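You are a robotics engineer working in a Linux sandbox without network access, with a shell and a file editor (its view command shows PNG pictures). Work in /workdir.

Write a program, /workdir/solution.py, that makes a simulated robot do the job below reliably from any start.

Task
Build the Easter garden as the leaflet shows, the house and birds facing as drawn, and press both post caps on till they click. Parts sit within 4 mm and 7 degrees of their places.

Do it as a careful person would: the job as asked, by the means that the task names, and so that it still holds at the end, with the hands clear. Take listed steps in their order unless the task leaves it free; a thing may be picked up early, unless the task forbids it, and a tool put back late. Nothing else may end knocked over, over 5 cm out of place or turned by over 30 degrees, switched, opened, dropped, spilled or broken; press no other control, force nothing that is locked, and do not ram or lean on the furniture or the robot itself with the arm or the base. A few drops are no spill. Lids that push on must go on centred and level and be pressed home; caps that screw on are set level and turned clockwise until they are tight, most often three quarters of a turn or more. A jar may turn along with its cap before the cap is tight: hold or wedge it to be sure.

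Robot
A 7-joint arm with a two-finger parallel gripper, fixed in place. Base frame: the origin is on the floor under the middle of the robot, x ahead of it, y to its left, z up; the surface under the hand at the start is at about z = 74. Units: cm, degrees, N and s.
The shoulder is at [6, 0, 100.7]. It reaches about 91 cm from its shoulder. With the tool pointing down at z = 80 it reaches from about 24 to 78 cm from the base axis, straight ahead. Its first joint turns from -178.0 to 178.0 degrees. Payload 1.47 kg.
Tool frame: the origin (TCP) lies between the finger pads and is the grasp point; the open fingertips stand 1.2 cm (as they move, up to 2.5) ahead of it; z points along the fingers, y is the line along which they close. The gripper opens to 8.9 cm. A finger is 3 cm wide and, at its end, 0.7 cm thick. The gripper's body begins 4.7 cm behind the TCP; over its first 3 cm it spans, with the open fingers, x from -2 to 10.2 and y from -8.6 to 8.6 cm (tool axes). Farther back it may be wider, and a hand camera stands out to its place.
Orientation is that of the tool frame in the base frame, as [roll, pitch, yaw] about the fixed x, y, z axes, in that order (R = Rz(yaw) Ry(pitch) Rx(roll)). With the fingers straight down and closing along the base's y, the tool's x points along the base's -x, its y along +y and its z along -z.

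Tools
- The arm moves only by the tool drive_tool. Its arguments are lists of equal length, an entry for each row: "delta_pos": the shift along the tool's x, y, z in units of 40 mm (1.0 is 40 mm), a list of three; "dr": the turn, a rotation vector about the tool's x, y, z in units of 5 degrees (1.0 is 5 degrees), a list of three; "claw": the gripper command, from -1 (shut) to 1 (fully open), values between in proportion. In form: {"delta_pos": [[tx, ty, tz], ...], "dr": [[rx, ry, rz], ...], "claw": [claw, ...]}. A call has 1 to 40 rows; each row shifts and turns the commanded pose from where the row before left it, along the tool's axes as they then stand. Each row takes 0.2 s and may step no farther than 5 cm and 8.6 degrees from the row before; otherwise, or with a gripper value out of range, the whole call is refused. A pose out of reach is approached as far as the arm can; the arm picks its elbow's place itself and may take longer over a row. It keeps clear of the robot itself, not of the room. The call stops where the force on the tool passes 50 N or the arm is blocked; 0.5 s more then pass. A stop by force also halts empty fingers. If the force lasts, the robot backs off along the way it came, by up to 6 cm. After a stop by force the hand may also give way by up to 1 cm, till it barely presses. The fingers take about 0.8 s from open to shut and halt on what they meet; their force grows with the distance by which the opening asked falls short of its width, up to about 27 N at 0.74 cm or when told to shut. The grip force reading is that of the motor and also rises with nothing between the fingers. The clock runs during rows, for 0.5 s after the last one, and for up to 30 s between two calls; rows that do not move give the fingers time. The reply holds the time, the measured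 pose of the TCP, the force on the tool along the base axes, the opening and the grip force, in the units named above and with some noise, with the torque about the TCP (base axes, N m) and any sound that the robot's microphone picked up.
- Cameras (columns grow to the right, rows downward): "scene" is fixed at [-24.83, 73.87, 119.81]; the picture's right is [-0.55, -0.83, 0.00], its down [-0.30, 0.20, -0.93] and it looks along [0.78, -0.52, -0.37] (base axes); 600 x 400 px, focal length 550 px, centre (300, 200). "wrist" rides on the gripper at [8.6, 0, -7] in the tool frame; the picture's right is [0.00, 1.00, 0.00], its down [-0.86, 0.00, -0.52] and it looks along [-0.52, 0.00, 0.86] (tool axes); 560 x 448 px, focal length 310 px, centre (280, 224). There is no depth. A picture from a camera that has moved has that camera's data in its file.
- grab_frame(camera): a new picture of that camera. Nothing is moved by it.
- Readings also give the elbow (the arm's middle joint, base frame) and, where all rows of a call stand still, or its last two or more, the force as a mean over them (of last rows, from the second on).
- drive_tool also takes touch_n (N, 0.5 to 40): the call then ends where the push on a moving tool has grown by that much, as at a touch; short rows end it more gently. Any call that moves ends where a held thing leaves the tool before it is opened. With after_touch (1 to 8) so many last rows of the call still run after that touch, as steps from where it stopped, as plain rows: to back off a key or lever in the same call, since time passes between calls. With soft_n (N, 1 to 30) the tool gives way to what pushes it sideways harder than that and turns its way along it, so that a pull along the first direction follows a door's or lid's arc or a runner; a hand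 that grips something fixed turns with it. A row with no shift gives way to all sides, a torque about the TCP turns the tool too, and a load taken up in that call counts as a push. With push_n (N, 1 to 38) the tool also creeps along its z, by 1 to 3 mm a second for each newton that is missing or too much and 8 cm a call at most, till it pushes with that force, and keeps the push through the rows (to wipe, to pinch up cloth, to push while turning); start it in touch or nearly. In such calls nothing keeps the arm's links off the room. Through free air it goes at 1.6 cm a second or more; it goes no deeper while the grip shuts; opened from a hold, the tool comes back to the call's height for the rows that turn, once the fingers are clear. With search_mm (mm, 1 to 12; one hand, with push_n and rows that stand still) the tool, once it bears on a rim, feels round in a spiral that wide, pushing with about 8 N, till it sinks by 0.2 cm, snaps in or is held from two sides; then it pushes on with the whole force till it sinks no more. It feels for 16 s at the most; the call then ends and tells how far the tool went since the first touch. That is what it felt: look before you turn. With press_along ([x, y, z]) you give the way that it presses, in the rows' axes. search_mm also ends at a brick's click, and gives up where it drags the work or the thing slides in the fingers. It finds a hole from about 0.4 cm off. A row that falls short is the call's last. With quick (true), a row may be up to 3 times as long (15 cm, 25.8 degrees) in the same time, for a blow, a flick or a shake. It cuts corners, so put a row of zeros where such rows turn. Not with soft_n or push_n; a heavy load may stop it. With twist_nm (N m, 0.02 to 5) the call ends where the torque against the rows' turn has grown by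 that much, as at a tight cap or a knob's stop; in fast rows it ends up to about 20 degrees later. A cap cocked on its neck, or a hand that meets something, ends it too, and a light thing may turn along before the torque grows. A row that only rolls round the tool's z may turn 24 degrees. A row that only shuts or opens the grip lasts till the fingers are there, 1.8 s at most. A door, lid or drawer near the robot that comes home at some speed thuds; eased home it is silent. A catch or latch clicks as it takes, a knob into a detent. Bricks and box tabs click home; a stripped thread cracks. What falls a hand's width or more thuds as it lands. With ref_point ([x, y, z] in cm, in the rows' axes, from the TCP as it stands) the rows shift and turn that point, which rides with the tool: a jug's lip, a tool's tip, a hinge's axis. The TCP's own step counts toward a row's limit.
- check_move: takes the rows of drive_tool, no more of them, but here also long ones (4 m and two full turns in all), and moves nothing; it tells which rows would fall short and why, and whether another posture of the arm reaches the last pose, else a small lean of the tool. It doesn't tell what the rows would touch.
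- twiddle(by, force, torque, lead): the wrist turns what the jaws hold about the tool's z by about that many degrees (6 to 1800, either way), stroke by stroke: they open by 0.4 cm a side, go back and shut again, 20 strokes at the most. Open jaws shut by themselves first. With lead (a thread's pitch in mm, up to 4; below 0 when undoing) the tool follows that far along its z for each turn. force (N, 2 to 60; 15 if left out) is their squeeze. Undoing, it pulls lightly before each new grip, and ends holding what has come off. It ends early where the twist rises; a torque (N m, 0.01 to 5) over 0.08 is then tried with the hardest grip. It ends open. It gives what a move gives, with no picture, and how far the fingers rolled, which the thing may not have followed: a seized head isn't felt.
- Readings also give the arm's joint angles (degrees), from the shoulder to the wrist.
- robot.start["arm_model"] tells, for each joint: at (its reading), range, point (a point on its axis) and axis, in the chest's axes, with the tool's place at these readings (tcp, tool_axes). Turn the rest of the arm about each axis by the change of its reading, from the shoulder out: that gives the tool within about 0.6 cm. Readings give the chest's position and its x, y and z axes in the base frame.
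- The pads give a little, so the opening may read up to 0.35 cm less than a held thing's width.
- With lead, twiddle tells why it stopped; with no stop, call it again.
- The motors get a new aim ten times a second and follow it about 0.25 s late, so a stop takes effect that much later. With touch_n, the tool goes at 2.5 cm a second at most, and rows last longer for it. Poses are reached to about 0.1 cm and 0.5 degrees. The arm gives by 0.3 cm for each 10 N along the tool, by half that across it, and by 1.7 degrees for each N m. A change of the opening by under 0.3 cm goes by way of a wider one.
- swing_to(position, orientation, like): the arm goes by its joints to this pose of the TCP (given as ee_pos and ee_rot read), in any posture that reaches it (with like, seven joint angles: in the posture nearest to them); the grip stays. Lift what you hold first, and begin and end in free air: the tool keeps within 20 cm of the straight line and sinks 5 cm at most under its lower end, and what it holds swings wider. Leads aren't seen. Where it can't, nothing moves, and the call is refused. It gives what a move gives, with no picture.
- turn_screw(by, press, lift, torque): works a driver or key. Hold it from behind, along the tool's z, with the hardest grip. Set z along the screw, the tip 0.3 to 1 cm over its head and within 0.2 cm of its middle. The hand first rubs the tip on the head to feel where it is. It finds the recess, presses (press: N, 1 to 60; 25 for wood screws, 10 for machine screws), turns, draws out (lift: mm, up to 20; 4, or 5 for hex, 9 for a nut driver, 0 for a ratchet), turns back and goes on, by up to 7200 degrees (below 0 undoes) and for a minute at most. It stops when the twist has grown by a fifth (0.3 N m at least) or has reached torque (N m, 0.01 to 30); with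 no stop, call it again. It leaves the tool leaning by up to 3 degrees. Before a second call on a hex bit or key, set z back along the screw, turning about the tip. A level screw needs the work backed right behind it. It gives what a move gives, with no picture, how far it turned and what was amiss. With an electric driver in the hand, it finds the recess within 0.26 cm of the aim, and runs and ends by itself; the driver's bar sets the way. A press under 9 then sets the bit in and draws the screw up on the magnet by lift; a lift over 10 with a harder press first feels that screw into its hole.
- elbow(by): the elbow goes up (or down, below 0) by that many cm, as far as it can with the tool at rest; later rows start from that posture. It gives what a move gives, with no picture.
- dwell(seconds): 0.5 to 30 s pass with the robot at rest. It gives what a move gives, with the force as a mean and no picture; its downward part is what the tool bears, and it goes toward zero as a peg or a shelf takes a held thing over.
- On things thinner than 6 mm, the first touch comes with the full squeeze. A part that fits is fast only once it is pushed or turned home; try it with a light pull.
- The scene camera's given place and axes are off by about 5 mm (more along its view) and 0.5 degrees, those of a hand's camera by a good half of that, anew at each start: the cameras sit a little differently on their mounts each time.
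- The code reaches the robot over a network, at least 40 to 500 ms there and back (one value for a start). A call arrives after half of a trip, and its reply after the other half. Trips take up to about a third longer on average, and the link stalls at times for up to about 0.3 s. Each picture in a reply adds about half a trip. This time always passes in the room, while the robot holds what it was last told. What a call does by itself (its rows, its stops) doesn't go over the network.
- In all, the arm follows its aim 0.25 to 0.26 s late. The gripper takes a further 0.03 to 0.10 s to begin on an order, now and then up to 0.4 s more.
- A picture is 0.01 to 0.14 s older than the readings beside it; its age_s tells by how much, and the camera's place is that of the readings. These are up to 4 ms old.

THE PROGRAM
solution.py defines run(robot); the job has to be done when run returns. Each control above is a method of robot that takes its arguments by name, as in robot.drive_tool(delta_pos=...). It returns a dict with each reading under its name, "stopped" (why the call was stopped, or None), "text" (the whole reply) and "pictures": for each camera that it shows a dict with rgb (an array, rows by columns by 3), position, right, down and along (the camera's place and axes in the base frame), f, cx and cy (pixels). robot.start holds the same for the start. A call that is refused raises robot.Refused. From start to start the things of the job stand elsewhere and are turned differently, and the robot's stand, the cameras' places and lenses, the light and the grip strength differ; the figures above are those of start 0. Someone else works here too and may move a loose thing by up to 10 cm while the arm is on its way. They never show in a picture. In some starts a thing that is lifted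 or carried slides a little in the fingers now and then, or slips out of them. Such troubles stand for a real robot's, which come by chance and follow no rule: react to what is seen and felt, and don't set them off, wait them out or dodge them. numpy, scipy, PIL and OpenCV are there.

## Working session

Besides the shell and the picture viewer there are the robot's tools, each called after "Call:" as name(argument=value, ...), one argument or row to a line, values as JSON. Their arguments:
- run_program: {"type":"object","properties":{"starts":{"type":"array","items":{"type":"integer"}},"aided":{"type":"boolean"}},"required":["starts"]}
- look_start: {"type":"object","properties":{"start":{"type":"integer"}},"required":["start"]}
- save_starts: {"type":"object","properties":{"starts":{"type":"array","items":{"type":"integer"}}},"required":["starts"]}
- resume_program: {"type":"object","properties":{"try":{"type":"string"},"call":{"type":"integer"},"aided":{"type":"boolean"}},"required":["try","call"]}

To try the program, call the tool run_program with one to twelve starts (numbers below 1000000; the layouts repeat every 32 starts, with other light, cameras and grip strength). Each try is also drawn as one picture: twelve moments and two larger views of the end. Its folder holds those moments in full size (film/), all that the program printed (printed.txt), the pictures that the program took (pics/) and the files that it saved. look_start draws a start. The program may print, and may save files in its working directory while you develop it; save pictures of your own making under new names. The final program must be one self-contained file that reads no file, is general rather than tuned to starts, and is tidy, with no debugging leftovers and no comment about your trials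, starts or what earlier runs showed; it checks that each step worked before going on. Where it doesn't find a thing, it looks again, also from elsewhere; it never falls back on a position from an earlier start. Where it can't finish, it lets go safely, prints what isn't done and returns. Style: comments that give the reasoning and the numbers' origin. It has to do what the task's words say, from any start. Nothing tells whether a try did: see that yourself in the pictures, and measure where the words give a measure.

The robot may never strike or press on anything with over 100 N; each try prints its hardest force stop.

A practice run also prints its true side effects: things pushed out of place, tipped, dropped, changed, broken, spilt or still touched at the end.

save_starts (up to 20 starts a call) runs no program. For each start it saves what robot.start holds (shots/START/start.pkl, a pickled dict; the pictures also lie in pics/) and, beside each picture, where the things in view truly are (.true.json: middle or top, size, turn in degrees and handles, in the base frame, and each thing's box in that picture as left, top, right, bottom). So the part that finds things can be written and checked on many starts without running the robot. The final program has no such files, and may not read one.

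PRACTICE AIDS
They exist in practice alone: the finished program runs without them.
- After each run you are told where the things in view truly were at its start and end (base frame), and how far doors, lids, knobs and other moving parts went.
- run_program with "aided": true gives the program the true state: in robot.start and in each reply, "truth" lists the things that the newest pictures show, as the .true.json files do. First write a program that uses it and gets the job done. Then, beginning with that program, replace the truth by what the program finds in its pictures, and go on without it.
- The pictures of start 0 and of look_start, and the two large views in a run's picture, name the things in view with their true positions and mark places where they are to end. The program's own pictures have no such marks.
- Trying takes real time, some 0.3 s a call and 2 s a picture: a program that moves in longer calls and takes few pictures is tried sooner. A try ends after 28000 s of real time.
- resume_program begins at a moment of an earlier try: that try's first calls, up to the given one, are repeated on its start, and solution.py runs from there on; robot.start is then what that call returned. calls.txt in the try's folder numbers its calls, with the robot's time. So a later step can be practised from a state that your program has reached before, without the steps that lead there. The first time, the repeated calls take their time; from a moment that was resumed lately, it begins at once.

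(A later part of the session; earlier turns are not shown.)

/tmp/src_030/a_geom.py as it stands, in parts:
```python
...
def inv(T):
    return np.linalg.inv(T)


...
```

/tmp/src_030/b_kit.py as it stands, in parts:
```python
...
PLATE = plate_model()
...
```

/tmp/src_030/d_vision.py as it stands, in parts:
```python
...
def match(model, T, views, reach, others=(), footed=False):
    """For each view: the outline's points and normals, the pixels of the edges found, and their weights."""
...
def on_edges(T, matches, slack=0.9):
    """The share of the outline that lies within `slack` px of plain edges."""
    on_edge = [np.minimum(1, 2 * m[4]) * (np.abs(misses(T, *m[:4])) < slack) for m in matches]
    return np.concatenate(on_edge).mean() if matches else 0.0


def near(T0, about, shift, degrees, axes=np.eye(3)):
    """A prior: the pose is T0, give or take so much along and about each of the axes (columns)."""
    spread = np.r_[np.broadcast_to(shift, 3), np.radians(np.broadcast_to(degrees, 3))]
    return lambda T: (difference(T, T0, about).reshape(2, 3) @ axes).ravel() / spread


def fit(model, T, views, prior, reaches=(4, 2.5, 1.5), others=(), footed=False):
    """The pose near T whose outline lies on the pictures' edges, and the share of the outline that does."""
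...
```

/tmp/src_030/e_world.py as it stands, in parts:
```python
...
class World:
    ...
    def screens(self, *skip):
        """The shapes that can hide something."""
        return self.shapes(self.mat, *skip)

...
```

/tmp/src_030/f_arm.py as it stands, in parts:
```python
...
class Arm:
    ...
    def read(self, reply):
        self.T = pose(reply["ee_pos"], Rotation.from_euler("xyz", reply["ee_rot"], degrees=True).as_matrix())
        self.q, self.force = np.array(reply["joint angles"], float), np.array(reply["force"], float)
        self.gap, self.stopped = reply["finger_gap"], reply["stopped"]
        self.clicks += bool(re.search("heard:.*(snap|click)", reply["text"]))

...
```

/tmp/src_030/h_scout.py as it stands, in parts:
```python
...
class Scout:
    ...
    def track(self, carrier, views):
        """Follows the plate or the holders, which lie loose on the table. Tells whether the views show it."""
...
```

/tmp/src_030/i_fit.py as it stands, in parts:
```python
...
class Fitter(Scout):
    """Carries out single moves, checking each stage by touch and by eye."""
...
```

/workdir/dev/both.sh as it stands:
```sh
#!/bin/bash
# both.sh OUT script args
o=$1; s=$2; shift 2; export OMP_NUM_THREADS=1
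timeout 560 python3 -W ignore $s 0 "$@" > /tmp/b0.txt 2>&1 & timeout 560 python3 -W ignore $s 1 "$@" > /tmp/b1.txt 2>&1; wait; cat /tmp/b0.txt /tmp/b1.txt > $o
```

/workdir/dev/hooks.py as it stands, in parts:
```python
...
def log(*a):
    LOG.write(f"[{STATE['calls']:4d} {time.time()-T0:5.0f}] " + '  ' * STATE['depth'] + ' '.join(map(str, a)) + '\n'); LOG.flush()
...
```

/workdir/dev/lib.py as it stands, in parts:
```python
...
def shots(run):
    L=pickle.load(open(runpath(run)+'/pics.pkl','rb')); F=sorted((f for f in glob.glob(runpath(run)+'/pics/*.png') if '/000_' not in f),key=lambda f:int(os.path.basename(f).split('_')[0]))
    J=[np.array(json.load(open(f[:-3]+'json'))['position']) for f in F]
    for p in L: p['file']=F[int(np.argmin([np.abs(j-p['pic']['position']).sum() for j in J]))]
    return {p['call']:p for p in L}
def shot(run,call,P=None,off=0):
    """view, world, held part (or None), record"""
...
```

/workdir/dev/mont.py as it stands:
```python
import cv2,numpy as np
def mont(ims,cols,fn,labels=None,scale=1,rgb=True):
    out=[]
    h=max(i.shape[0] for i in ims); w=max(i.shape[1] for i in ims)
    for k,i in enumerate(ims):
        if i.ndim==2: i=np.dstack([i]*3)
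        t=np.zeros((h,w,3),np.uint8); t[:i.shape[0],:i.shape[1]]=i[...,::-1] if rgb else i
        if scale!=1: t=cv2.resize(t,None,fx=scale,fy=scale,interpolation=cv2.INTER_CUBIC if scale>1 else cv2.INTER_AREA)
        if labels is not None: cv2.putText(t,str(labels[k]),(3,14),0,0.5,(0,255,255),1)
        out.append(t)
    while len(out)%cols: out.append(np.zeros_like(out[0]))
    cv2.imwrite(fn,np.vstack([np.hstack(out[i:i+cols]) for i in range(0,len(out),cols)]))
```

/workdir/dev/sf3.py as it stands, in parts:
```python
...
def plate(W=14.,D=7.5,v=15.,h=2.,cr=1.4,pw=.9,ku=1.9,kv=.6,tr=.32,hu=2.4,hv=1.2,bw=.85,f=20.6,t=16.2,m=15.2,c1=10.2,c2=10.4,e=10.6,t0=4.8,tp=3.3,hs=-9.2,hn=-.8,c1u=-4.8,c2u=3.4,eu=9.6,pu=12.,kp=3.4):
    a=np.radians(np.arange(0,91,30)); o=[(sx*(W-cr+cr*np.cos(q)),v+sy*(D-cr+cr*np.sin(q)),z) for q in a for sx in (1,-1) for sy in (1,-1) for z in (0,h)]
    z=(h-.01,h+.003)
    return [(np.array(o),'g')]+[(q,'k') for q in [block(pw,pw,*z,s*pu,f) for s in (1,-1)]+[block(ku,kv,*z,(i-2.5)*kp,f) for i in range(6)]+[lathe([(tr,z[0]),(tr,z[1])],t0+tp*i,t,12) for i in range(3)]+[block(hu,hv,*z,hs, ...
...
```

View /workdir/v/a.png

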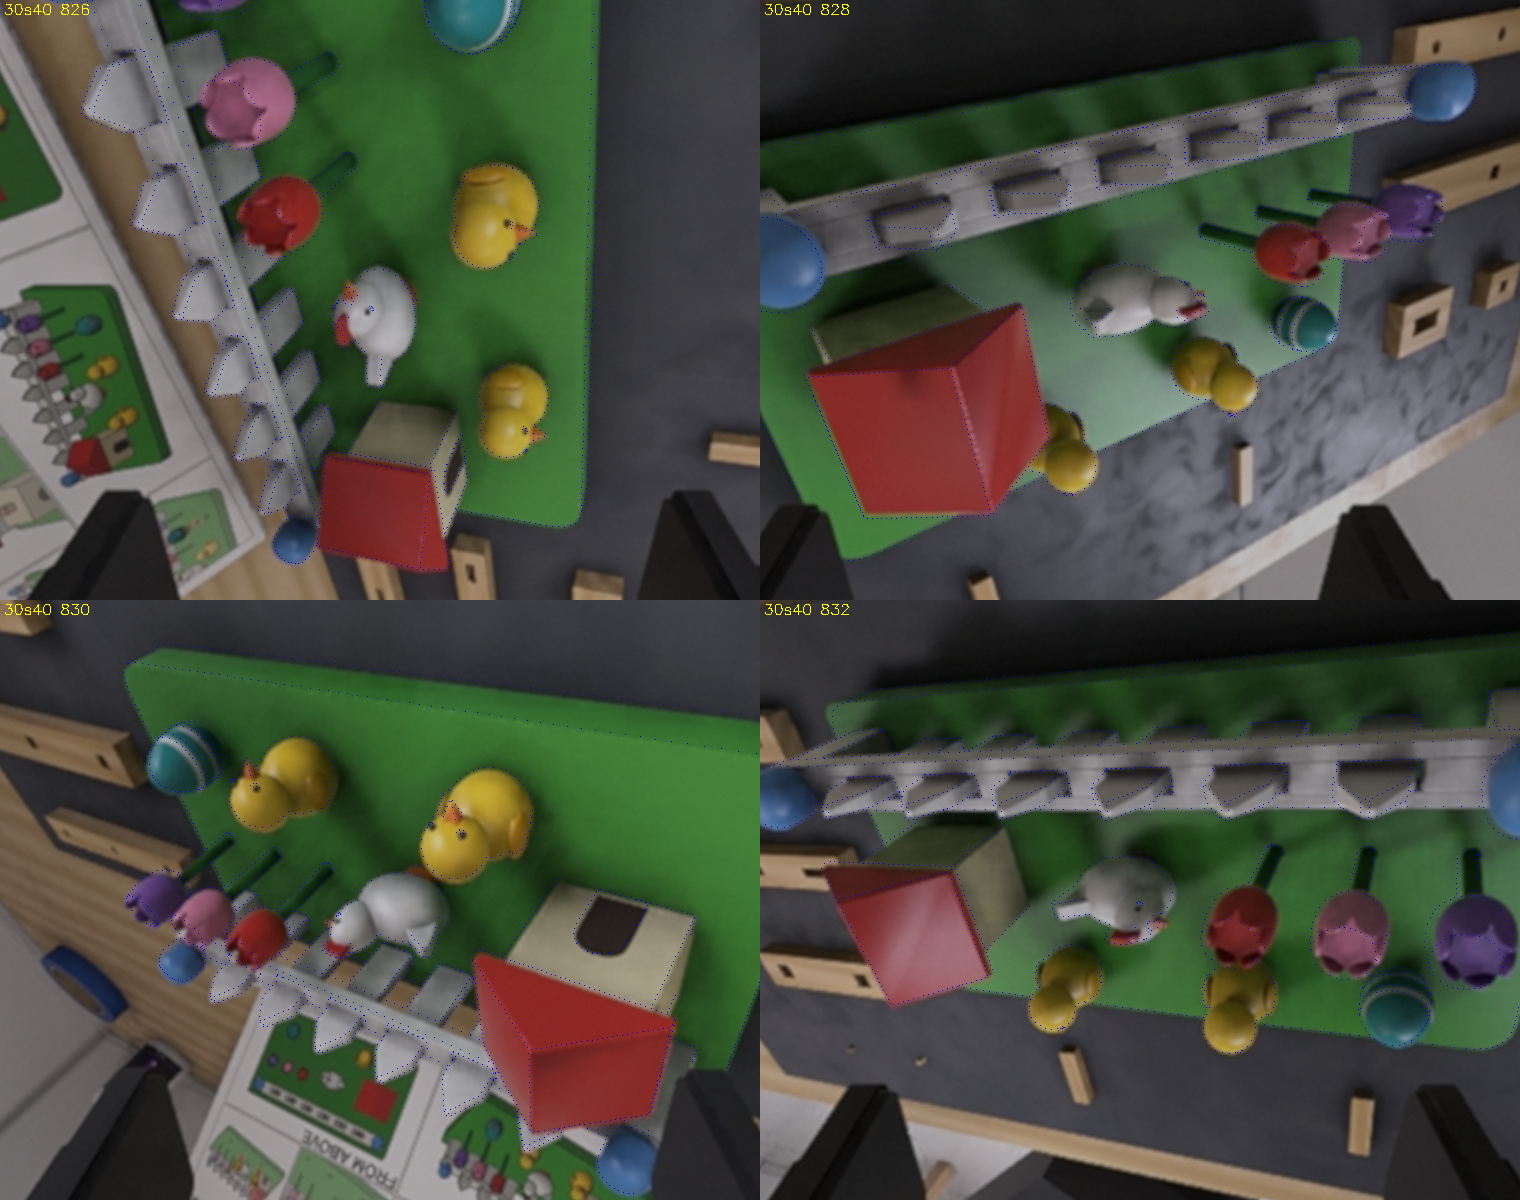

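View /workdir/v/b.png

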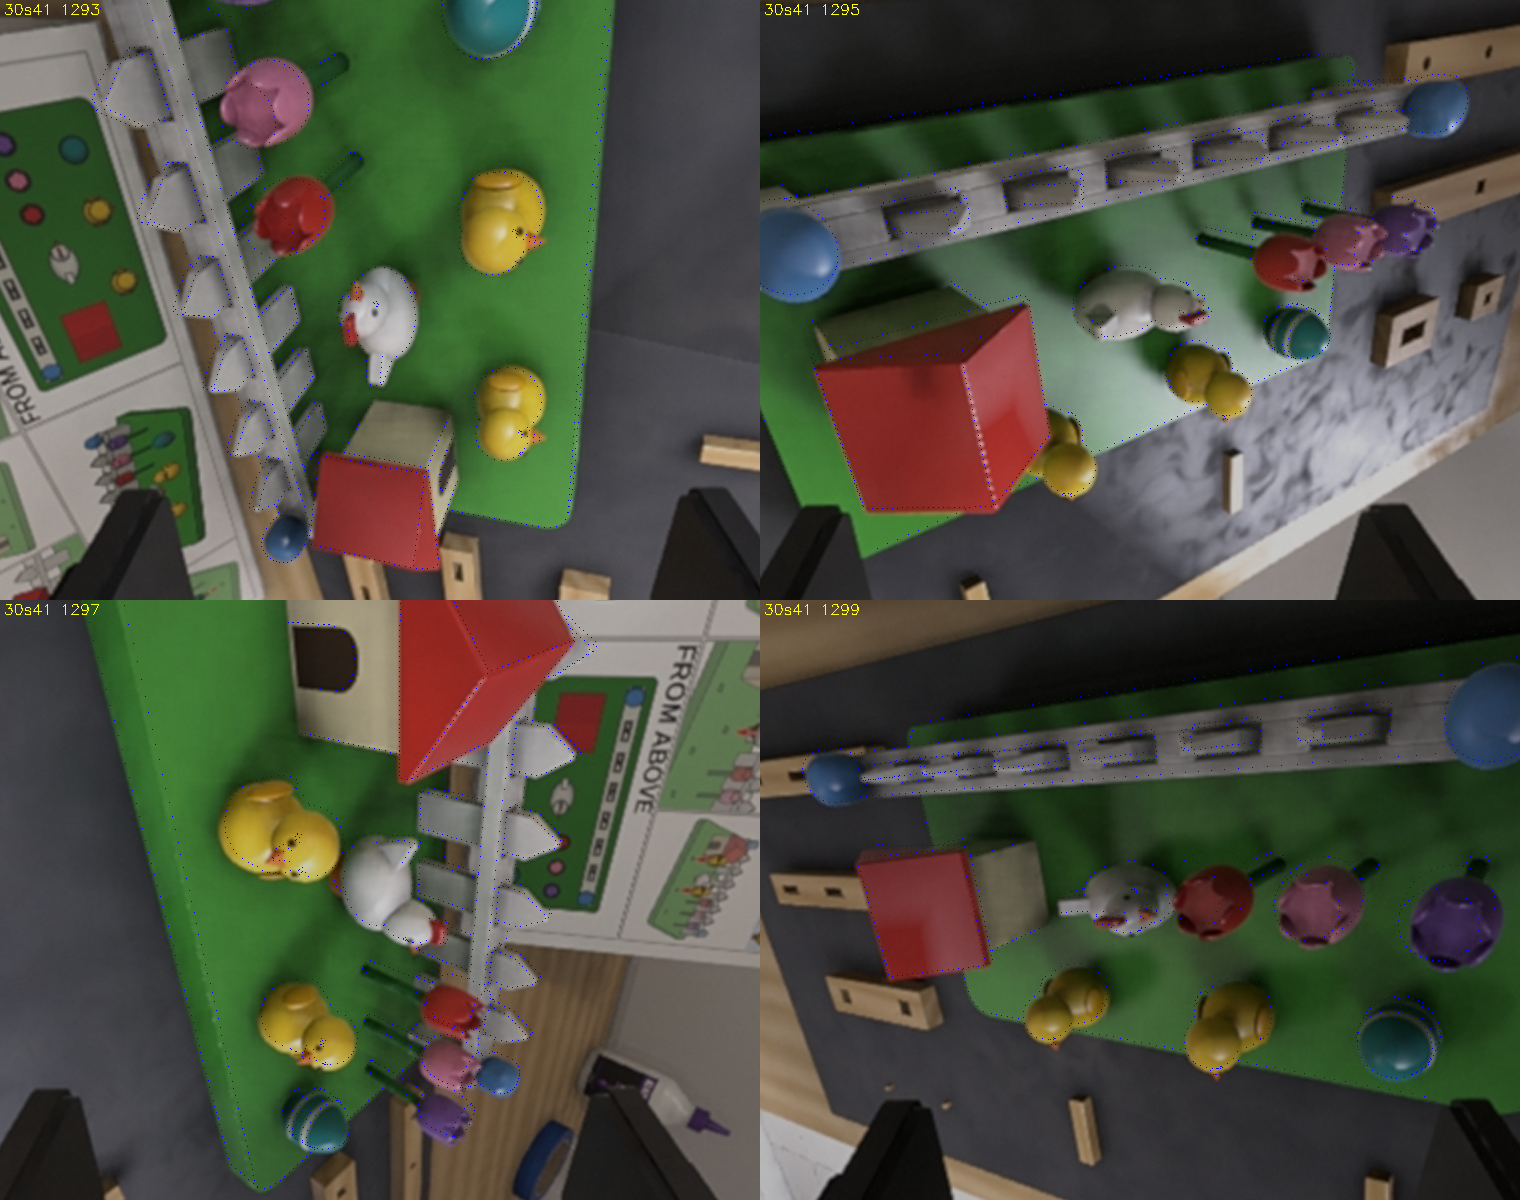

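```bash
cd /workdir/dev; cat > t83.py <<'E'
from lib import *
import re
runs=[r for r in sorted(glob.glob('/workdir/runs/0*/pics.pkl')) if int(r.split('/')[-2][:3])>=25][int(sys.argv[1])::2]
for r in runs:
    d=os.path.basename(os.path.dirname(r)); run=f"{int(d[:3])}s{d.split('start')[1]}"
    if run in('27s32','29s34'): continue
    P=shots(run); txt=open(os.path.dirname(r)+'/log.txt').read()
    for k0 in sorted({int(m[1]) for m in re.finditer(r'\[\s*(\d+)\s+\d+\]\s+standing -> [a-z ]+ \S+ n4',txt)}):
        ks=[k for k in sorted(P) if k<=k0][-4:]; vs=[shot(run,k,P)[0] for k in ks]; W=shot(run,ks[-1],P)[1]
        s=Fitter.__new__(Fitter); s.world=W; s.part=None; s.track(W.plate,vs); o=[]
        for q in W.parts:
            if q.carrier is W.plate:
                T,sup=fit(q.model,q.T,vs,near(q.T,(0,0,0),(.04,.04,.2),2),others=W.screens(q)); o.append(f"{q.name[:3]}{sup*100:.0f}")
        pl=[on_edges(W.plate.T,match(PLATE,W.plate.T,[v],1.5,W.screens(W.plate))) for v in vs]
        print(run,k0,f"br{np.median([v.rgb.mean() for v in vs]):.0f}",np.round(pl,2),' '.join(o),flush=True)
E
./both.sh /tmp/o t83.py; sort /tmp/o
```

```text
25s17 971 br110 [1.   0.94 0.91 0.8 ] pos93 pos88 pic85 pic81 pic81 pic82 pic84 pic79 rai91 roo87 hou98 hen89 chi93 chi95 egg93 cap97 cap96 red85 pin86 pur75
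25s19 787 br94 [0.96 0.93 0.81 0.68] pos94 pos82 pic71 pic68 pic65 pic71 pic72 pic70 rai91 roo81 hou84 hen84 chi79 chi82 egg87 cap85 cap71 red62 pin68 pur70
25s20 871 br95 [0.9  0.85 0.72 0.8 ] pos92 pos70 pic75 pic72 pic74 pic70 pic70 pic69 rai90 roo79 hou91 hen82 chi85 chi84 egg88 cap88 cap91 red78 pin81 pur51
25s21 966 br84 [1.   0.9  0.83 0.9 ] pos94 pos83 pic73 pic79 pic81 pic77 pic79 pic83 rai94 roo92 hou97 hen87 chi89 chi93 egg95 cap95 cap90 red85 pin84 pur82
25s22 761 br119 [0.95 0.93 0.95 0.97] pos94 pos92 pic82 pic81 pic85 pic83 pic84 pic87 rai94 roo93 hou93 hen90 chi95 chi91 egg95 cap96 cap96 red80 pin85 pur83
26s18 1041 br112 [0.91 0.72 0.86 0.75] pos95 pos78 pic72 pic70 pic70 pic71 pic73 pic73 rai86 roo79 hou91 hen86 chi85 chi86 egg84 cap92 cap78 red66 pin65 pur62
26s23 757 br106 [0.88 0.84 0.52 0.63] pos68 pos76 pic75 pic72 pic76 pic71 pic75 pic79 rai86 roo78 hou78 hen74 chi81 chi77 egg81 cap83 cap84 red69 pin64 pur61
27s33 738 br114 [0.95 0.77 0.88 0.93] pos88 pos94 pic81 pic80 pic78 pic84 pic85 pic81 rai92 roo91 hou97 hen89 chi91 chi91 egg94 cap97 cap99 red86 pin60 pur86
27s34 831 br94 [0.99 0.92 0.88 0.84] pos94 pos81 pic79 pic80 pic47 pic84 pic79 pic79 rai94 roo86 hou95 hen89 chi93 chi91 egg92 cap84 cap94 red82 pin85 pur81
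27s36 783 br115 [0.85 0.93 0.59 0.88] pos89 pos73 pic65 pic69 pic71 pic68 pic61 pic73 rai89 roo82 hou85 hen79 chi81 chi82 egg87 cap84 cap81 red73 pin74 pur74
27s38 839 br98 [0.92 0.76 0.76 0.8 ] pos84 pos79 pic64 pic69 pic69 pic67 pic67 pic69 rai89 roo72 hou89 hen80 chi80 chi80 egg84 cap85 cap85 red56 pin77 pur65
27s39 757 br97 [0.86 0.78 0.69 0.73] pos87 pos94 pic69 pic73 pic75 pic72 pic73 pic63 rai89 roo81 hou92 hen79 chi89 chi86 egg84 cap89 cap85 red74 pin56 pur69
28s34 303 br105 [0.99 0.95 0.9  0.93] pos93 pos94 pic89 pic87 pic89 pic88 pic87 pic86
28s34 311 br98 [0.93 0.88 0.99 0.89] pos91 pos95 pic83 pic84 pic83 pic86 pic89 pic85
30s32 246 br111 [0.98 0.9  0.89 0.89] pos94 pos89 pic86 pic86 pic87 pic90 pic84 pic79
30s32 771 br110 [0.98 0.87 0.87 0.82] pos91 pos84 pic79 pic77 pic80 pic78 pic77 pic72 rai91 roo93 hou92 hen89 chi91 chi93 egg95 cap98 cap92 red70 pin87 pur81
30s34 1013 br104 [0.98 0.93 0.91 0.87] pos100 pos92 pic75 pic81 pic85 pic81 pic80 pic79 rai92 roo86 hou96 hen89 chi91 chi93 egg97 cap97 cap95 red88 pin83 pur87
30s34 261 br96 [0.96 0.95 0.94 0.86] pos90 pos91 pic88 pic90 pic89 pic88 pic85 pic85
30s35 264 br96 [0.97 0.86 0.82 0.73] pos96 pos93 pic93 pic94 pic96 pic95 pic94 pic94
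30s35 808 br96 [0.99 0.59 0.81 0.72] pos96 pos92 pic90 pic88 pic93 pic92 pic91 pic89 rai94 roo90 hou92 hen93 chi94 chi98 egg86 cap88 cap94 red82 pin84 pur83
30s37 239 br108 [0.97 0.91 0.95 0.96] pos95 pos91 pic90 pic85 pic88 pic87 pic89 pic88
30s37 863 br108 [0.97 0.88 0.94 0.96] pos89 pos94 pic86 pic81 pic79 pic78 pic87 pic84 rai93 roo94 hou95 hen88 chi95 chi94 egg88 cap95 cap98 red88 pin89 pur84
30s40 256 br72 [0.88 0.82 0.77 0.84] pos69 pos79 pic64 pic64 pic67 pic68 pic67 pic65
30s40 832 br74 [0.83 0.64 0.42 0.62] pos61 pos60 pic57 pic53 pic60 pic61 pic56 pic50 rai74 roo63 hou74 hen65 chi70 chi71 egg80 cap64 cap78 red65 pin66 pur62
30s41 1299 br77 [0.81 0.68 0.72 0.94] pos79 pos88 pic61 pic71 pic78 pic74 pic72 pic67 rai89 roo81 hou84 hen75 chi80 chi79 egg82 cap81 cap76 red56 pin69 pur50
30s41 379 br75 [0.98 0.81 0.84 0.89] pos86 pos82 pic77 pic80 pic84 pic79 pic80 pic79
30s42 1155 br109 [0.74 0.61 0.44 0.87] pos85 pos63 pic70 pic77 pic73 pic83 pic72 pic75 rai70 roo76 hou88 hen74 chi77 chi83 egg77 cap69 cap67 red75 pin66 pur61
30s42 248 br121 [0.42 0.77 0.75 0.67] pos88 pos73 pic79 pic81 pic83 pic74 pic79 pic82
30s43 252 br106 [0.99 0.92 0.97 0.89] pos94 pos93 pic90 pic90 pic91 pic90 pic90 pic90
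30s43 804 br102 [0.98 0.87 0.95 0.93] pos94 pos100 pic84 pic87 pic89 pic86 pic88 pic88 rai95 roo92 hou96 hen94 chi92 chi94 egg98 cap99 cap99 red86 pin90 pur84
```

```bash
cd /workdir/dev; grep -E "identify -> picket \[" ../runs/030_start40/log.txt | cut -c1-120 | sed 's/  */ /g'; cat > t84.py <<'E'
from lib import *
P=shots('30s40'); ims=[];lab=[]
for k in [k for k in sorted(P) if 1468<=k<=1478 or 1530<=k<=1540]:
    v,W,_,p=shot('30s40',k,P); A=inv(W.kit)@p['T']; print(k,A[:3,3].round(1),A[:3,2].round(2),'base',p['T'][:3,3].round(1)); ims.append(v.rgb); lab.append(str(k))
mont(ims[:10],5,'../v/a.png',lab[:10])
E
OMP_NUM_THREADS=1 python3 -W ignore t84.py; sed -n '1473,1477p;1534,1538p' ../runs/030_start40/calls.txt; grep -E "^\[14[5-7].*(work_on|search|identify)" ../runs/030_start40/log.txt | cut -c1-120
```

```text
[ 922 1858] identify -> picket [-65.02 35.53 4.47] tilt 26 yaw 42 sup 0.55 paint 2.7 area 48.3 merit 208.7
[1090 2048] identify -> picket [-67.93 35.02 0.49] tilt 88 yaw 91 sup 0.58 paint 2.3 area 44.6 merit 181.2
[1311 2274] identify -> picket [-68.48 36.31 2.89] tilt 43 yaw 53 sup 0.52 paint 2.5 area 112.2 merit 450.0
1469 [-62.8  17.8  21.7] [-0.02  0.6  -0.8 ] base [ 5.6 77.4 96.3]
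1474 [53.4  3.1 26.6] [ 0.46 -0.12 -0.88] base [ 77.4 -15.  101.1]
1477 [-16.3  12.1  21.6] [-0.64  0.07 -0.76] base [34.5 40.6 96.1]
1531 [-27.4  16.8  24.7] [ 0.24  0.41 -0.88] base [29.9 51.7 99.3]
1533 [-49.9   8.4  25.6] [ 0.13  0.33 -0.93] base [  8.1  61.6 100.1]
1535 [52.2  3.1 26.6] [ 0.47 -0.12 -0.88] base [ 76.6 -14.2 101.2]
1538 [-20.9   7.9  26.4] [-0.33 -0.14 -0.93] base [ 28.2  40.9 100.9]
1540 [-0.7 -4.6 26.3] [-0.36  0.02 -0.93] base [ 33.7  17.7 100.9]
1473 2287.4 s swing_to
1474 2290.5 s swing_to
1475 2290.6 s grab_frame
1476 2292.9 s swing_to
1477 2292.9 s grab_frame
1534 2371.2 s swing_to
1535 2374.8 s swing_to
1536 2374.8 s grab_frame
1537 2377.3 s swing_to
1538 2377.3 s grab_frame
[1463  2431]     identify -> picket NONE
[1469  2438]     identify -> picket NONE
[1475  2443]     SETBACK in search the arm stopped: the force on the tool passed its limit at 55 N (the readings are fro
[1475  2443]   SETBACK in work_on the arm stopped: the force on the tool passed its limit at 55 N (the readings are from
[1475  2443] work_on ==== 3 picket move 17
[1475  2443]   search picket
```

```bash
cd /workdir; wc src/*.py; cat src/j_job.py
```

```text
   160    831   6183 src/a_geom.py
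   188   1417  10387 src/b_kit.py
    73    553   4172 src/c_kin.py
   202   1396  10969 src/d_vision.py
   392   3094  23471 src/e_find.py
   114    686   5744 src/e_world.py
    80    402   4010 src/f_arm.py
   338   2812  20184 src/g_plan.py
   225   1239  11191 src/h_scout.py
   277   1890  15049 src/i_fit.py
   333   2209  17779 src/j_job.py
  2382  16529 129139 total


# ---------------------------------------------------------------------------------------------
# The job
# ---------------------------------------------------------------------------------------------

class Step:
    """One part's place on the plate: its foot's pose there, and how deep it goes in."""

    def __init__(self, model, on_plate, depth):
        self.model, self.on_plate, self.depth = model, on_plate, depth
        self.part, self.seat = None, None  # the part that goes there, and how it stands once it does
        self.moves, self.clicks = 0, 0  # the moves spent on it, and the clicks heard before the first

    def seats(self, plate):
        return [Seat(plate, self.on_plate @ S, self.depth) for S in self.model.symmetries]


def leaflet_steps():
    """The steps in the leaflet's order."""
    def at(xy, z, facing=0):
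        return pose((*xy, z), turn(UP, facing))

    pegged, socketed = PLATE_TOP - PEG, PLATE_TOP - SOCKET
    shoulder = pegged + 4.7  # of the posts; the pickets' tips stand 3 cm higher, the posts' pins 1.8 cm
    rows = ([(POST, at((x, FENCE_Y), pegged), PEG) for x in POST_XS]
            + [(PICKET, at((x, FENCE_Y), socketed), SOCKET) for x in PICKET_XS]
            + [(RAIL, at((0, FENCE_Y), shoulder), 3.0)]
            + [(CAP, at((x, FENCE_Y), shoulder + 0.8), 1.0) for x in POST_XS]
            + [(HOUSE, at(HOUSE_HOLE, pegged), PEG), (ROOF, at(HOUSE_HOLE, pegged + 5.69), PEG)]
            + [(TULIPS[paint], at(hole, socketed), SOCKET) for paint, hole in TULIP_HOLES.items()]
            + [(HEN, at(HEN_HOLE, pegged), PEG)]  # looks to the right
            + [(CHICK, at(hole, pegged, -90), PEG) for hole in CHICK_HOLES]  # look to the front
            + [(EGG, at(EGG_HOLE, pegged), PEG)])
    return [Step(*row) for row in rows]


# The holders in which a part can be stood up for a new grasp: their holes, the depth, and the ways that it fits.
STANDS = {POST: (RACKED_POSTS, PEG, 4), PICKET: (RACKED_PICKETS, SOCKET, 2), HOUSE: ([HOUSE_STAND], PEG, 2),
          **{model: (PEG_STANDS, PEG, 4) for model in (HEN, CHICK, EGG)},
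          **{model: (TULIP_STANDS, SOCKET, 12) for model in TULIPS.values()}}
STEADY = (ROOF, CAP, RAIL, HOUSE)  # these also stand on the bare mat


class Builder(Fitter):
    """Decides which move comes next, and starts over where one goes wrong."""

    DETOUR = 4.0  # what a second grasp costs, on the scale of a move's costs
    RISKY = 9.0  # a grasp that costs more is both cramped and at the pads' rim
    MOVES = 20  # for one step; most take one or two, a part that has fallen four or five

    def __init__(self, robot):
        super().__init__(robot)
        self.steps = leaflet_steps()
        self.troubles = (Setback, robot.Refused, ValueError)  # the last where a fit has too little to go on

    def free_spots(self, relief, start):
        """The two roomiest places on the mat: away from its edges, at an easy reach and not far from `start`."""
        kit = self.world.kit
        grid = apply(kit, box(np.arange(-32.0, 33), np.arange(-1.0, 20), (0,)))
        reach = np.linalg.norm((grid - self.router.kinematics.shoulder)[:, :2], axis=1)
        cost = -sum((relief.at(grid, margin) < kit[2, 3] + 0.05) * 1.0 for margin in (1.5, 2.5, 3.5, 4.5, 6.0))
        cost += 0.1 * (relief.at(grid, 10.0) - kit[2, 3])
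        cost += ((reach - 48) / 16) ** 2 + np.linalg.norm(grid - start, axis=1) / 40
        first = grid[cost.argmin()]
        return [first, grid[np.where(np.linalg.norm(grid - first, axis=1) > 10, cost, np.inf).argmin()]]

    def rests(self, model, R, relief, start, lift=0.0):
        """Seats on the mat (or by `lift` over it) for a part in the attitude R, in every heading."""
        seats, kit = [], self.world.kit
        places, headings = self.free_spots(relief, start), range(0, 360, 30)
        if model is RAIL:  # it only has room along the mat, before or behind its rests
            askew = np.degrees(np.arctan2(R[:, 0] @ kit[:3, 1], R[:, 0] @ kit[:3, 0]))
            places, headings = apply(kit, [(0, -4.5, 0), (0, 4.5, 0)]), (-askew, 180 - askew)
        for rank, place in enumerate(places):
            for heading in headings:
                turned = turn(UP, heading) @ R
                height = lift - (model.points @ turned[2]).min()
                T = pose(place - turned @ model.middle * [1, 1, 0] + height * UP, turned)
                if headroom(relief, T[None], model.skin, 0.7)[0] > -0.05:
                    seats.append(Seat(self.world.mat, inv(self.world.mat.T) @ T, 0, 0.5 * rank))
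        return seats

    def stands(self, model, relief):
        holes, depth, ways = STANDS.get(model, ((), 0, 0))
        seats = [Seat(self.world.holders, pose((*hole, HOLDER_TOP - depth), turn(UP, 360 * k / ways)), depth)
                 for hole in holes for k in range(ways)]
        body = model.skin[model.skin[:, 2] > depth + 0.1]
        return [seat for seat in seats
                if min(headroom(relief, seat.T[None], points, 0.4)[0] for points in (body, [depth * UP])) > -0.05]

    def grasps_on(self, part, relief, rough=False):
        model, T = part.model, part.T
        grasps = Grasps.anyhow(model, T, relief, self.router, self.rng) if rough else Grasps.on(model, T)
        for tool in part.shunned:
            grasps.cost += 4 * (turn_size((T @ grasps.tools)[:, :3, :3], tool[:3, :3]) < 20)
        return grasps

    def leading_on(self, model, stops, seats, relief):
        """Those of some like stops from which a move leads to the seats, with that move's cost added."""
        grasps, known, found = Grasps.on(model, stops[0].T) if stops else None, {}, []
        for stop in stops:
            # On the mat only the heading matters, and for a round part in a stand only the place.
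            key = tuple((stop.T[:3, :3] if stop.depth == 0 else stop.T[:3, 3] if model.round else stop.T).round(2).flat)
            if key not in known:
                known[key] = plan_move(grasps, stop.T, seats[::2 if model.round else 1], relief, self.router)
            if known[key]:
                found.append(Seat(stop.carrier, stop.on_carrier, stop.depth, stop.cost + self.DETOUR + known[key].cost))
        return found

    def plan(self, part, seats):
        """The next move toward the seats, or None."""
        model, relief = part.model, self.world.relief(part)
        grasps = self.grasps_on(part, relief)
        move = plan_move(grasps, part.T, seats, relief, self.router)
        if move and move.cost < 2 * self.DETOUR:
            return move
        if not (move or plan_move(grasps, None, [Seat(part, np.eye(4))], relief, self.router)):
            return None  # it can't even be picked up
        lying = model.settled(part.T[:3, :3])
        attitudes = [lying] * int(lying[2, 2] < 0.99) + [np.eye(3)] * (model in STEADY)
        rests = [self.rests(model, R, relief, part.T[:3, 3]) for R in attitudes]
        stands = self.leading_on(model, self.stands(model, relief), seats, relief)
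        # By way of a stand or a free spot; failing that, turned on a free spot so that it can go into a stand.
        for onward in (seats, stands):
            stops = stands + [stop for group in rests for stop in self.leading_on(model, group, onward, relief)]
            moves = [move, plan_move(grasps, part.T, stops, relief, self.router)]
            if any(moves):
                return self.or_roughly(part, min(filter(None, moves), key=lambda m: m.cost))
        return None

    def or_roughly(self, part, move):
        """The move, or a rough pinch that fetches the part into the open where that is much safer (or the only way)."""
        if move and (move.risk <= self.RISKY or part.fetched):
            return move
        relief = self.world.relief(part)
        if part.fetched:
            stops = self.ways_down(part, relief)
        else:
            stops = self.rests(part.model, part.T[:3, :3], relief, part.T[:3, 3], 0.5)
        rough = plan_move(self.grasps_on(part, relief, rough=True), part.T, stops, relief, self.router)
        return rough if rough and not (move and move.risk < rough.risk + self.DETOUR) else move

    def ways_down(self, part, relief):
        """Seats on the mat that leave a part as upright as can be: laid down, or let go on an edge to tip over."""
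        model, R = part.model, part.T[:3, :3]
        righting = np.cross(R[:, 2], UP) + 1e-3 * R[:, 1]
        turns = [(righting, a) for a in (0, 45, 65, 85, 105) if a < angle(R[:, 2], UP) + 15]
        stops, laid = [], []
        for axis, a in turns + [(way * R[:, 2], a) for way in (1, -1) for a in (60, 90)] * (not model.round):
            tipped, settled = turn(axis, a) @ R, model.settled(turn(axis, max(a - 12, 0)) @ R)  # 12 degrees to spare
            tilt = min(angle(settled[2], S[:3, 2]) for S in model.symmetries)
            known = any(angle(settled[2], other[2]) < 20 for other in laid)
            if tilt < 5 and model not in STEADY:
                continue
            laid.append(settled)
            as_before = angle(settled[2], laid[0][2]) < 20
            for attitude, lift, cost in [(settled, 0, 0)] * (not known) + [(tipped, 0.4, 3)] * (not as_before):
                for stop in self.rests(model, attitude, relief, part.T[:3, 3], lift):
                    stop.cost += cost + tilt / 10 + as_before * (4 + 12 * part.fetched)
                    stops.append(stop)
        return stops

    def plan_aside(self, part):
        """Any move into the open, with a proper hold or else roughly."""
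        relief = self.world.relief(part)
        stops = self.stands(part.model, relief) + self.ways_down(part, relief)
        return self.or_roughly(part, plan_move(self.grasps_on(part, relief), part.T, stops, relief, self.router))

    def clear_away(self, part):
        """Takes a part to a free spot. Tells whether the hand could get at it."""
        views = [] if part.carrier else self.locate(part)
        move = self.plan_aside(part)
        if move:
            self.pick(part, move, views)
            self.place(move)
        return bool(move)

    def parts_near(self, points, distance, but, built_in=()):
        """Loose parts, and those of the given models on the plate, that come so near to the points; nearest first."""
        world, tree = self.world, cKDTree(points[:, :2])
        movable = [p for p in world.parts if p.carrier is None or p.carrier is world.plate and p.model in built_in]
        gaps = {p: tree.query(apply(p.T, p.model.skin)[:, :2])[0].min()
                for p in movable if p is not but and p.T is not None}
        return sorted((p for p in gaps if gaps[p] < distance), key=lambda p: (p.carrier is not None, gaps[p]))

    def make_room(self, part):
        """Clears away what keeps the hand from a part, even if that was already built in."""
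        fenced = any(p.model is RAIL and p.carrier is self.world.plate for p in self.world.parts)
        removable = [HEN, CHICK, EGG, *TULIPS.values()] + [PICKET] * (not fenced)
        for other in self.parts_near(apply(part.T, part.model.skin), 8, part, removable):
            if self.clear_away(other) and self.clear_away(part):
                return
        part.put_off += 1
        raise Setback("the hand can't get at it")

    def advance(self, part, seats):
        """Makes one move for the sake of a step. Gives the seat if the part is now in it."""
        def cleared(distance):
            """Whether a stray part so near to the seat has been taken away."""
            return any(map(self.clear_away, self.parts_near(apply(seats[0].T, part.model.skin), distance, part)))

        if cleared(0.5):
            return None
        views = [] if part.carrier is self.world.holders else self.locate(part)
        nearest = min(seats, key=lambda seat: turn_size(seat.T[:3, :3], part.T[:3, :3]))
        shift, turned = differ(part.model, part.T, nearest.T)
        if shift < 0.3 and turned < 6:  # it only looked wrong, or has dropped in
            part.carrier = self.world.plate
            return nearest
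        move = self.plan(part, seats)
        if not move and cleared(5):
            return None
        move = move or self.plan_aside(part)
        if not move:
            return self.make_room(part)
        self.pick(part, move, views)
        seat = self.place(move)
        return seat if seat.carrier is self.world.plate else None

    def confirm(self, part, seat):
        """Sees that a part stands in its seat and faces as drawn, and presses it home if it isn't."""
        if part.model.ways == 1 and not self.faces_right(part, seat):
            part.carrier = None
            raise Setback("it faces the wrong way")
        for force in (10, 20, None):
            height = self.standing(part, seat, [self.arm.look()])
            if height is None or height > self.HOME:
                views = self.views_of(apply(seat.T, part.model.corners), (20, 25), 2, 45, [part])
                height = self.standing(part, seat, views)
            if height is not None and height < self.HOME + 0.1 * (force is None):
                return
            if height is None or force is None:
                part.carrier = None
                raise Setback("it doesn't stand in its place")
            self.press(part, force)

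    def click_on(self, cap, clicks):
        """Presses a cap until the microphone has heard more than so many clicks."""
        for force in (25, 33, 40):
            if self.arm.clicks == clicks:
                self.press(cap, force)
        if self.arm.clicks == clicks:
            raise Setback("it didn't click")

    def recover(self):
        """Gets the hand empty and into free air."""
        if self.part is None:
            return
        try:
            self.check_grip()
            model, relief = self.part.model, self.world.relief()
            stops = self.rests(model, model.settled(self.lay[:3, :3]), relief, self.arm.T[:3, 3])
            grasp = Grasps([inv(self.held)], [self.arm.gap], [self.arm.gap + 1.2], [0.0])
            move = plan_move(grasp, None, stops, relief, self.router)
            if move:
                self.place(move)
        except self.troubles as trouble:
            print(f"Setting it down: {trouble}.")
        if self.part:  # as it is, straight down on a free spot, or else where the hand is
            relief = self.world.relief()
            on_spot = pose(self.free_spots(relief, self.arm.T[:3, 3])[0], self.arm.aim[:3, :3])
            with contextlib.suppress(*self.troubles):
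                self.travel(raised(relief, on_spot, self.load()), relief)
            self.arm.rise(self.world.kit[2, 3] - self.arm.aim[2, 3], step=0.4, touch_n=3)
            self.let_go(self.arm.gap + 1.2)

    def attempt(self, title, action, *arguments):
        """Tells whether an action went through. If it didn't, says why and empties the hand."""
        try:
            action(*arguments)
            return True
        except self.troubles as trouble:
            print(f"{title}: {trouble}.")
        self.recover()
        return False

    def is_done(self, step):
        return step.seat is not None and step.part.carrier is self.world.plate

    def work_on(self, step):
        """Spends one move on a step. A part that can't be had yields to its like, whose going may make room."""
        world = self.world
        if step.part is None:
            step.clicks = self.arm.clicks
        taken = [other.part for other in self.steps if other is not step]
        step.part = min((p for p in world.parts if p.model is step.model and p not in taken),
                        key=lambda p: (p.put_off, p is not step.part, p.T is None))
        step.seat, step.moves = None, step.moves + 1
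        seat = self.advance(step.part, step.seats(world.plate))
        if seat:
            self.confirm(step.part, seat)
            if step.model is CAP:
                self.click_on(step.part, step.clicks)
            step.seat = seat

    def inspect(self, steps):
        """Looks the steps' parts over once more, since a later move may have knocked an earlier part."""
        plate = self.world.plate
        views = self.views_of(apply(plate.T, PLATE.corners), (27, 32), 4, 35, self.world.things())
        for step in steps:
            height = self.standing(step.part, step.seat, views)
            if height is None or height > self.HOME + 0.1:
                print(f"The {step.part.name} needs a second look.")
                step.seat = None

    def carry_out(self, steps):
        """Does the steps, looks them over and mends what that shows. Tells whether they are all done."""
        for inspected in (False, True):
            while (step := next((s for s in steps if not self.is_done(s)), None)):
                if step.moves == self.MOVES:
                    return False
                self.attempt("The " + NAMES[step.model], self.work_on, step)
            if not (inspected or any(self.attempt("Looking it over", self.inspect, steps) for _ in range(3))):
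                return False
        return True

    def build(self):
        """Tells whether the garden was finished. The fence is looked over before the rail shuts it in."""
        fence = [step for step in self.steps if step.model in (POST, PICKET)]
        return (any(self.attempt("Looking around", self.get_bearings) for _ in range(3))
                and self.carry_out(fence) and self.carry_out(self.steps))


def run(robot):
    builder = Builder(robot)
    finished = builder.build()
    builder.arm.rise(8)
    if finished:
        print("The garden is built, and both caps have clicked.")
    else:
        left = [NAMES[step.model] for step in builder.steps if not builder.is_done(step)]
        print(f"Not done: {', '.join(left) or 'the last look'}.")
```

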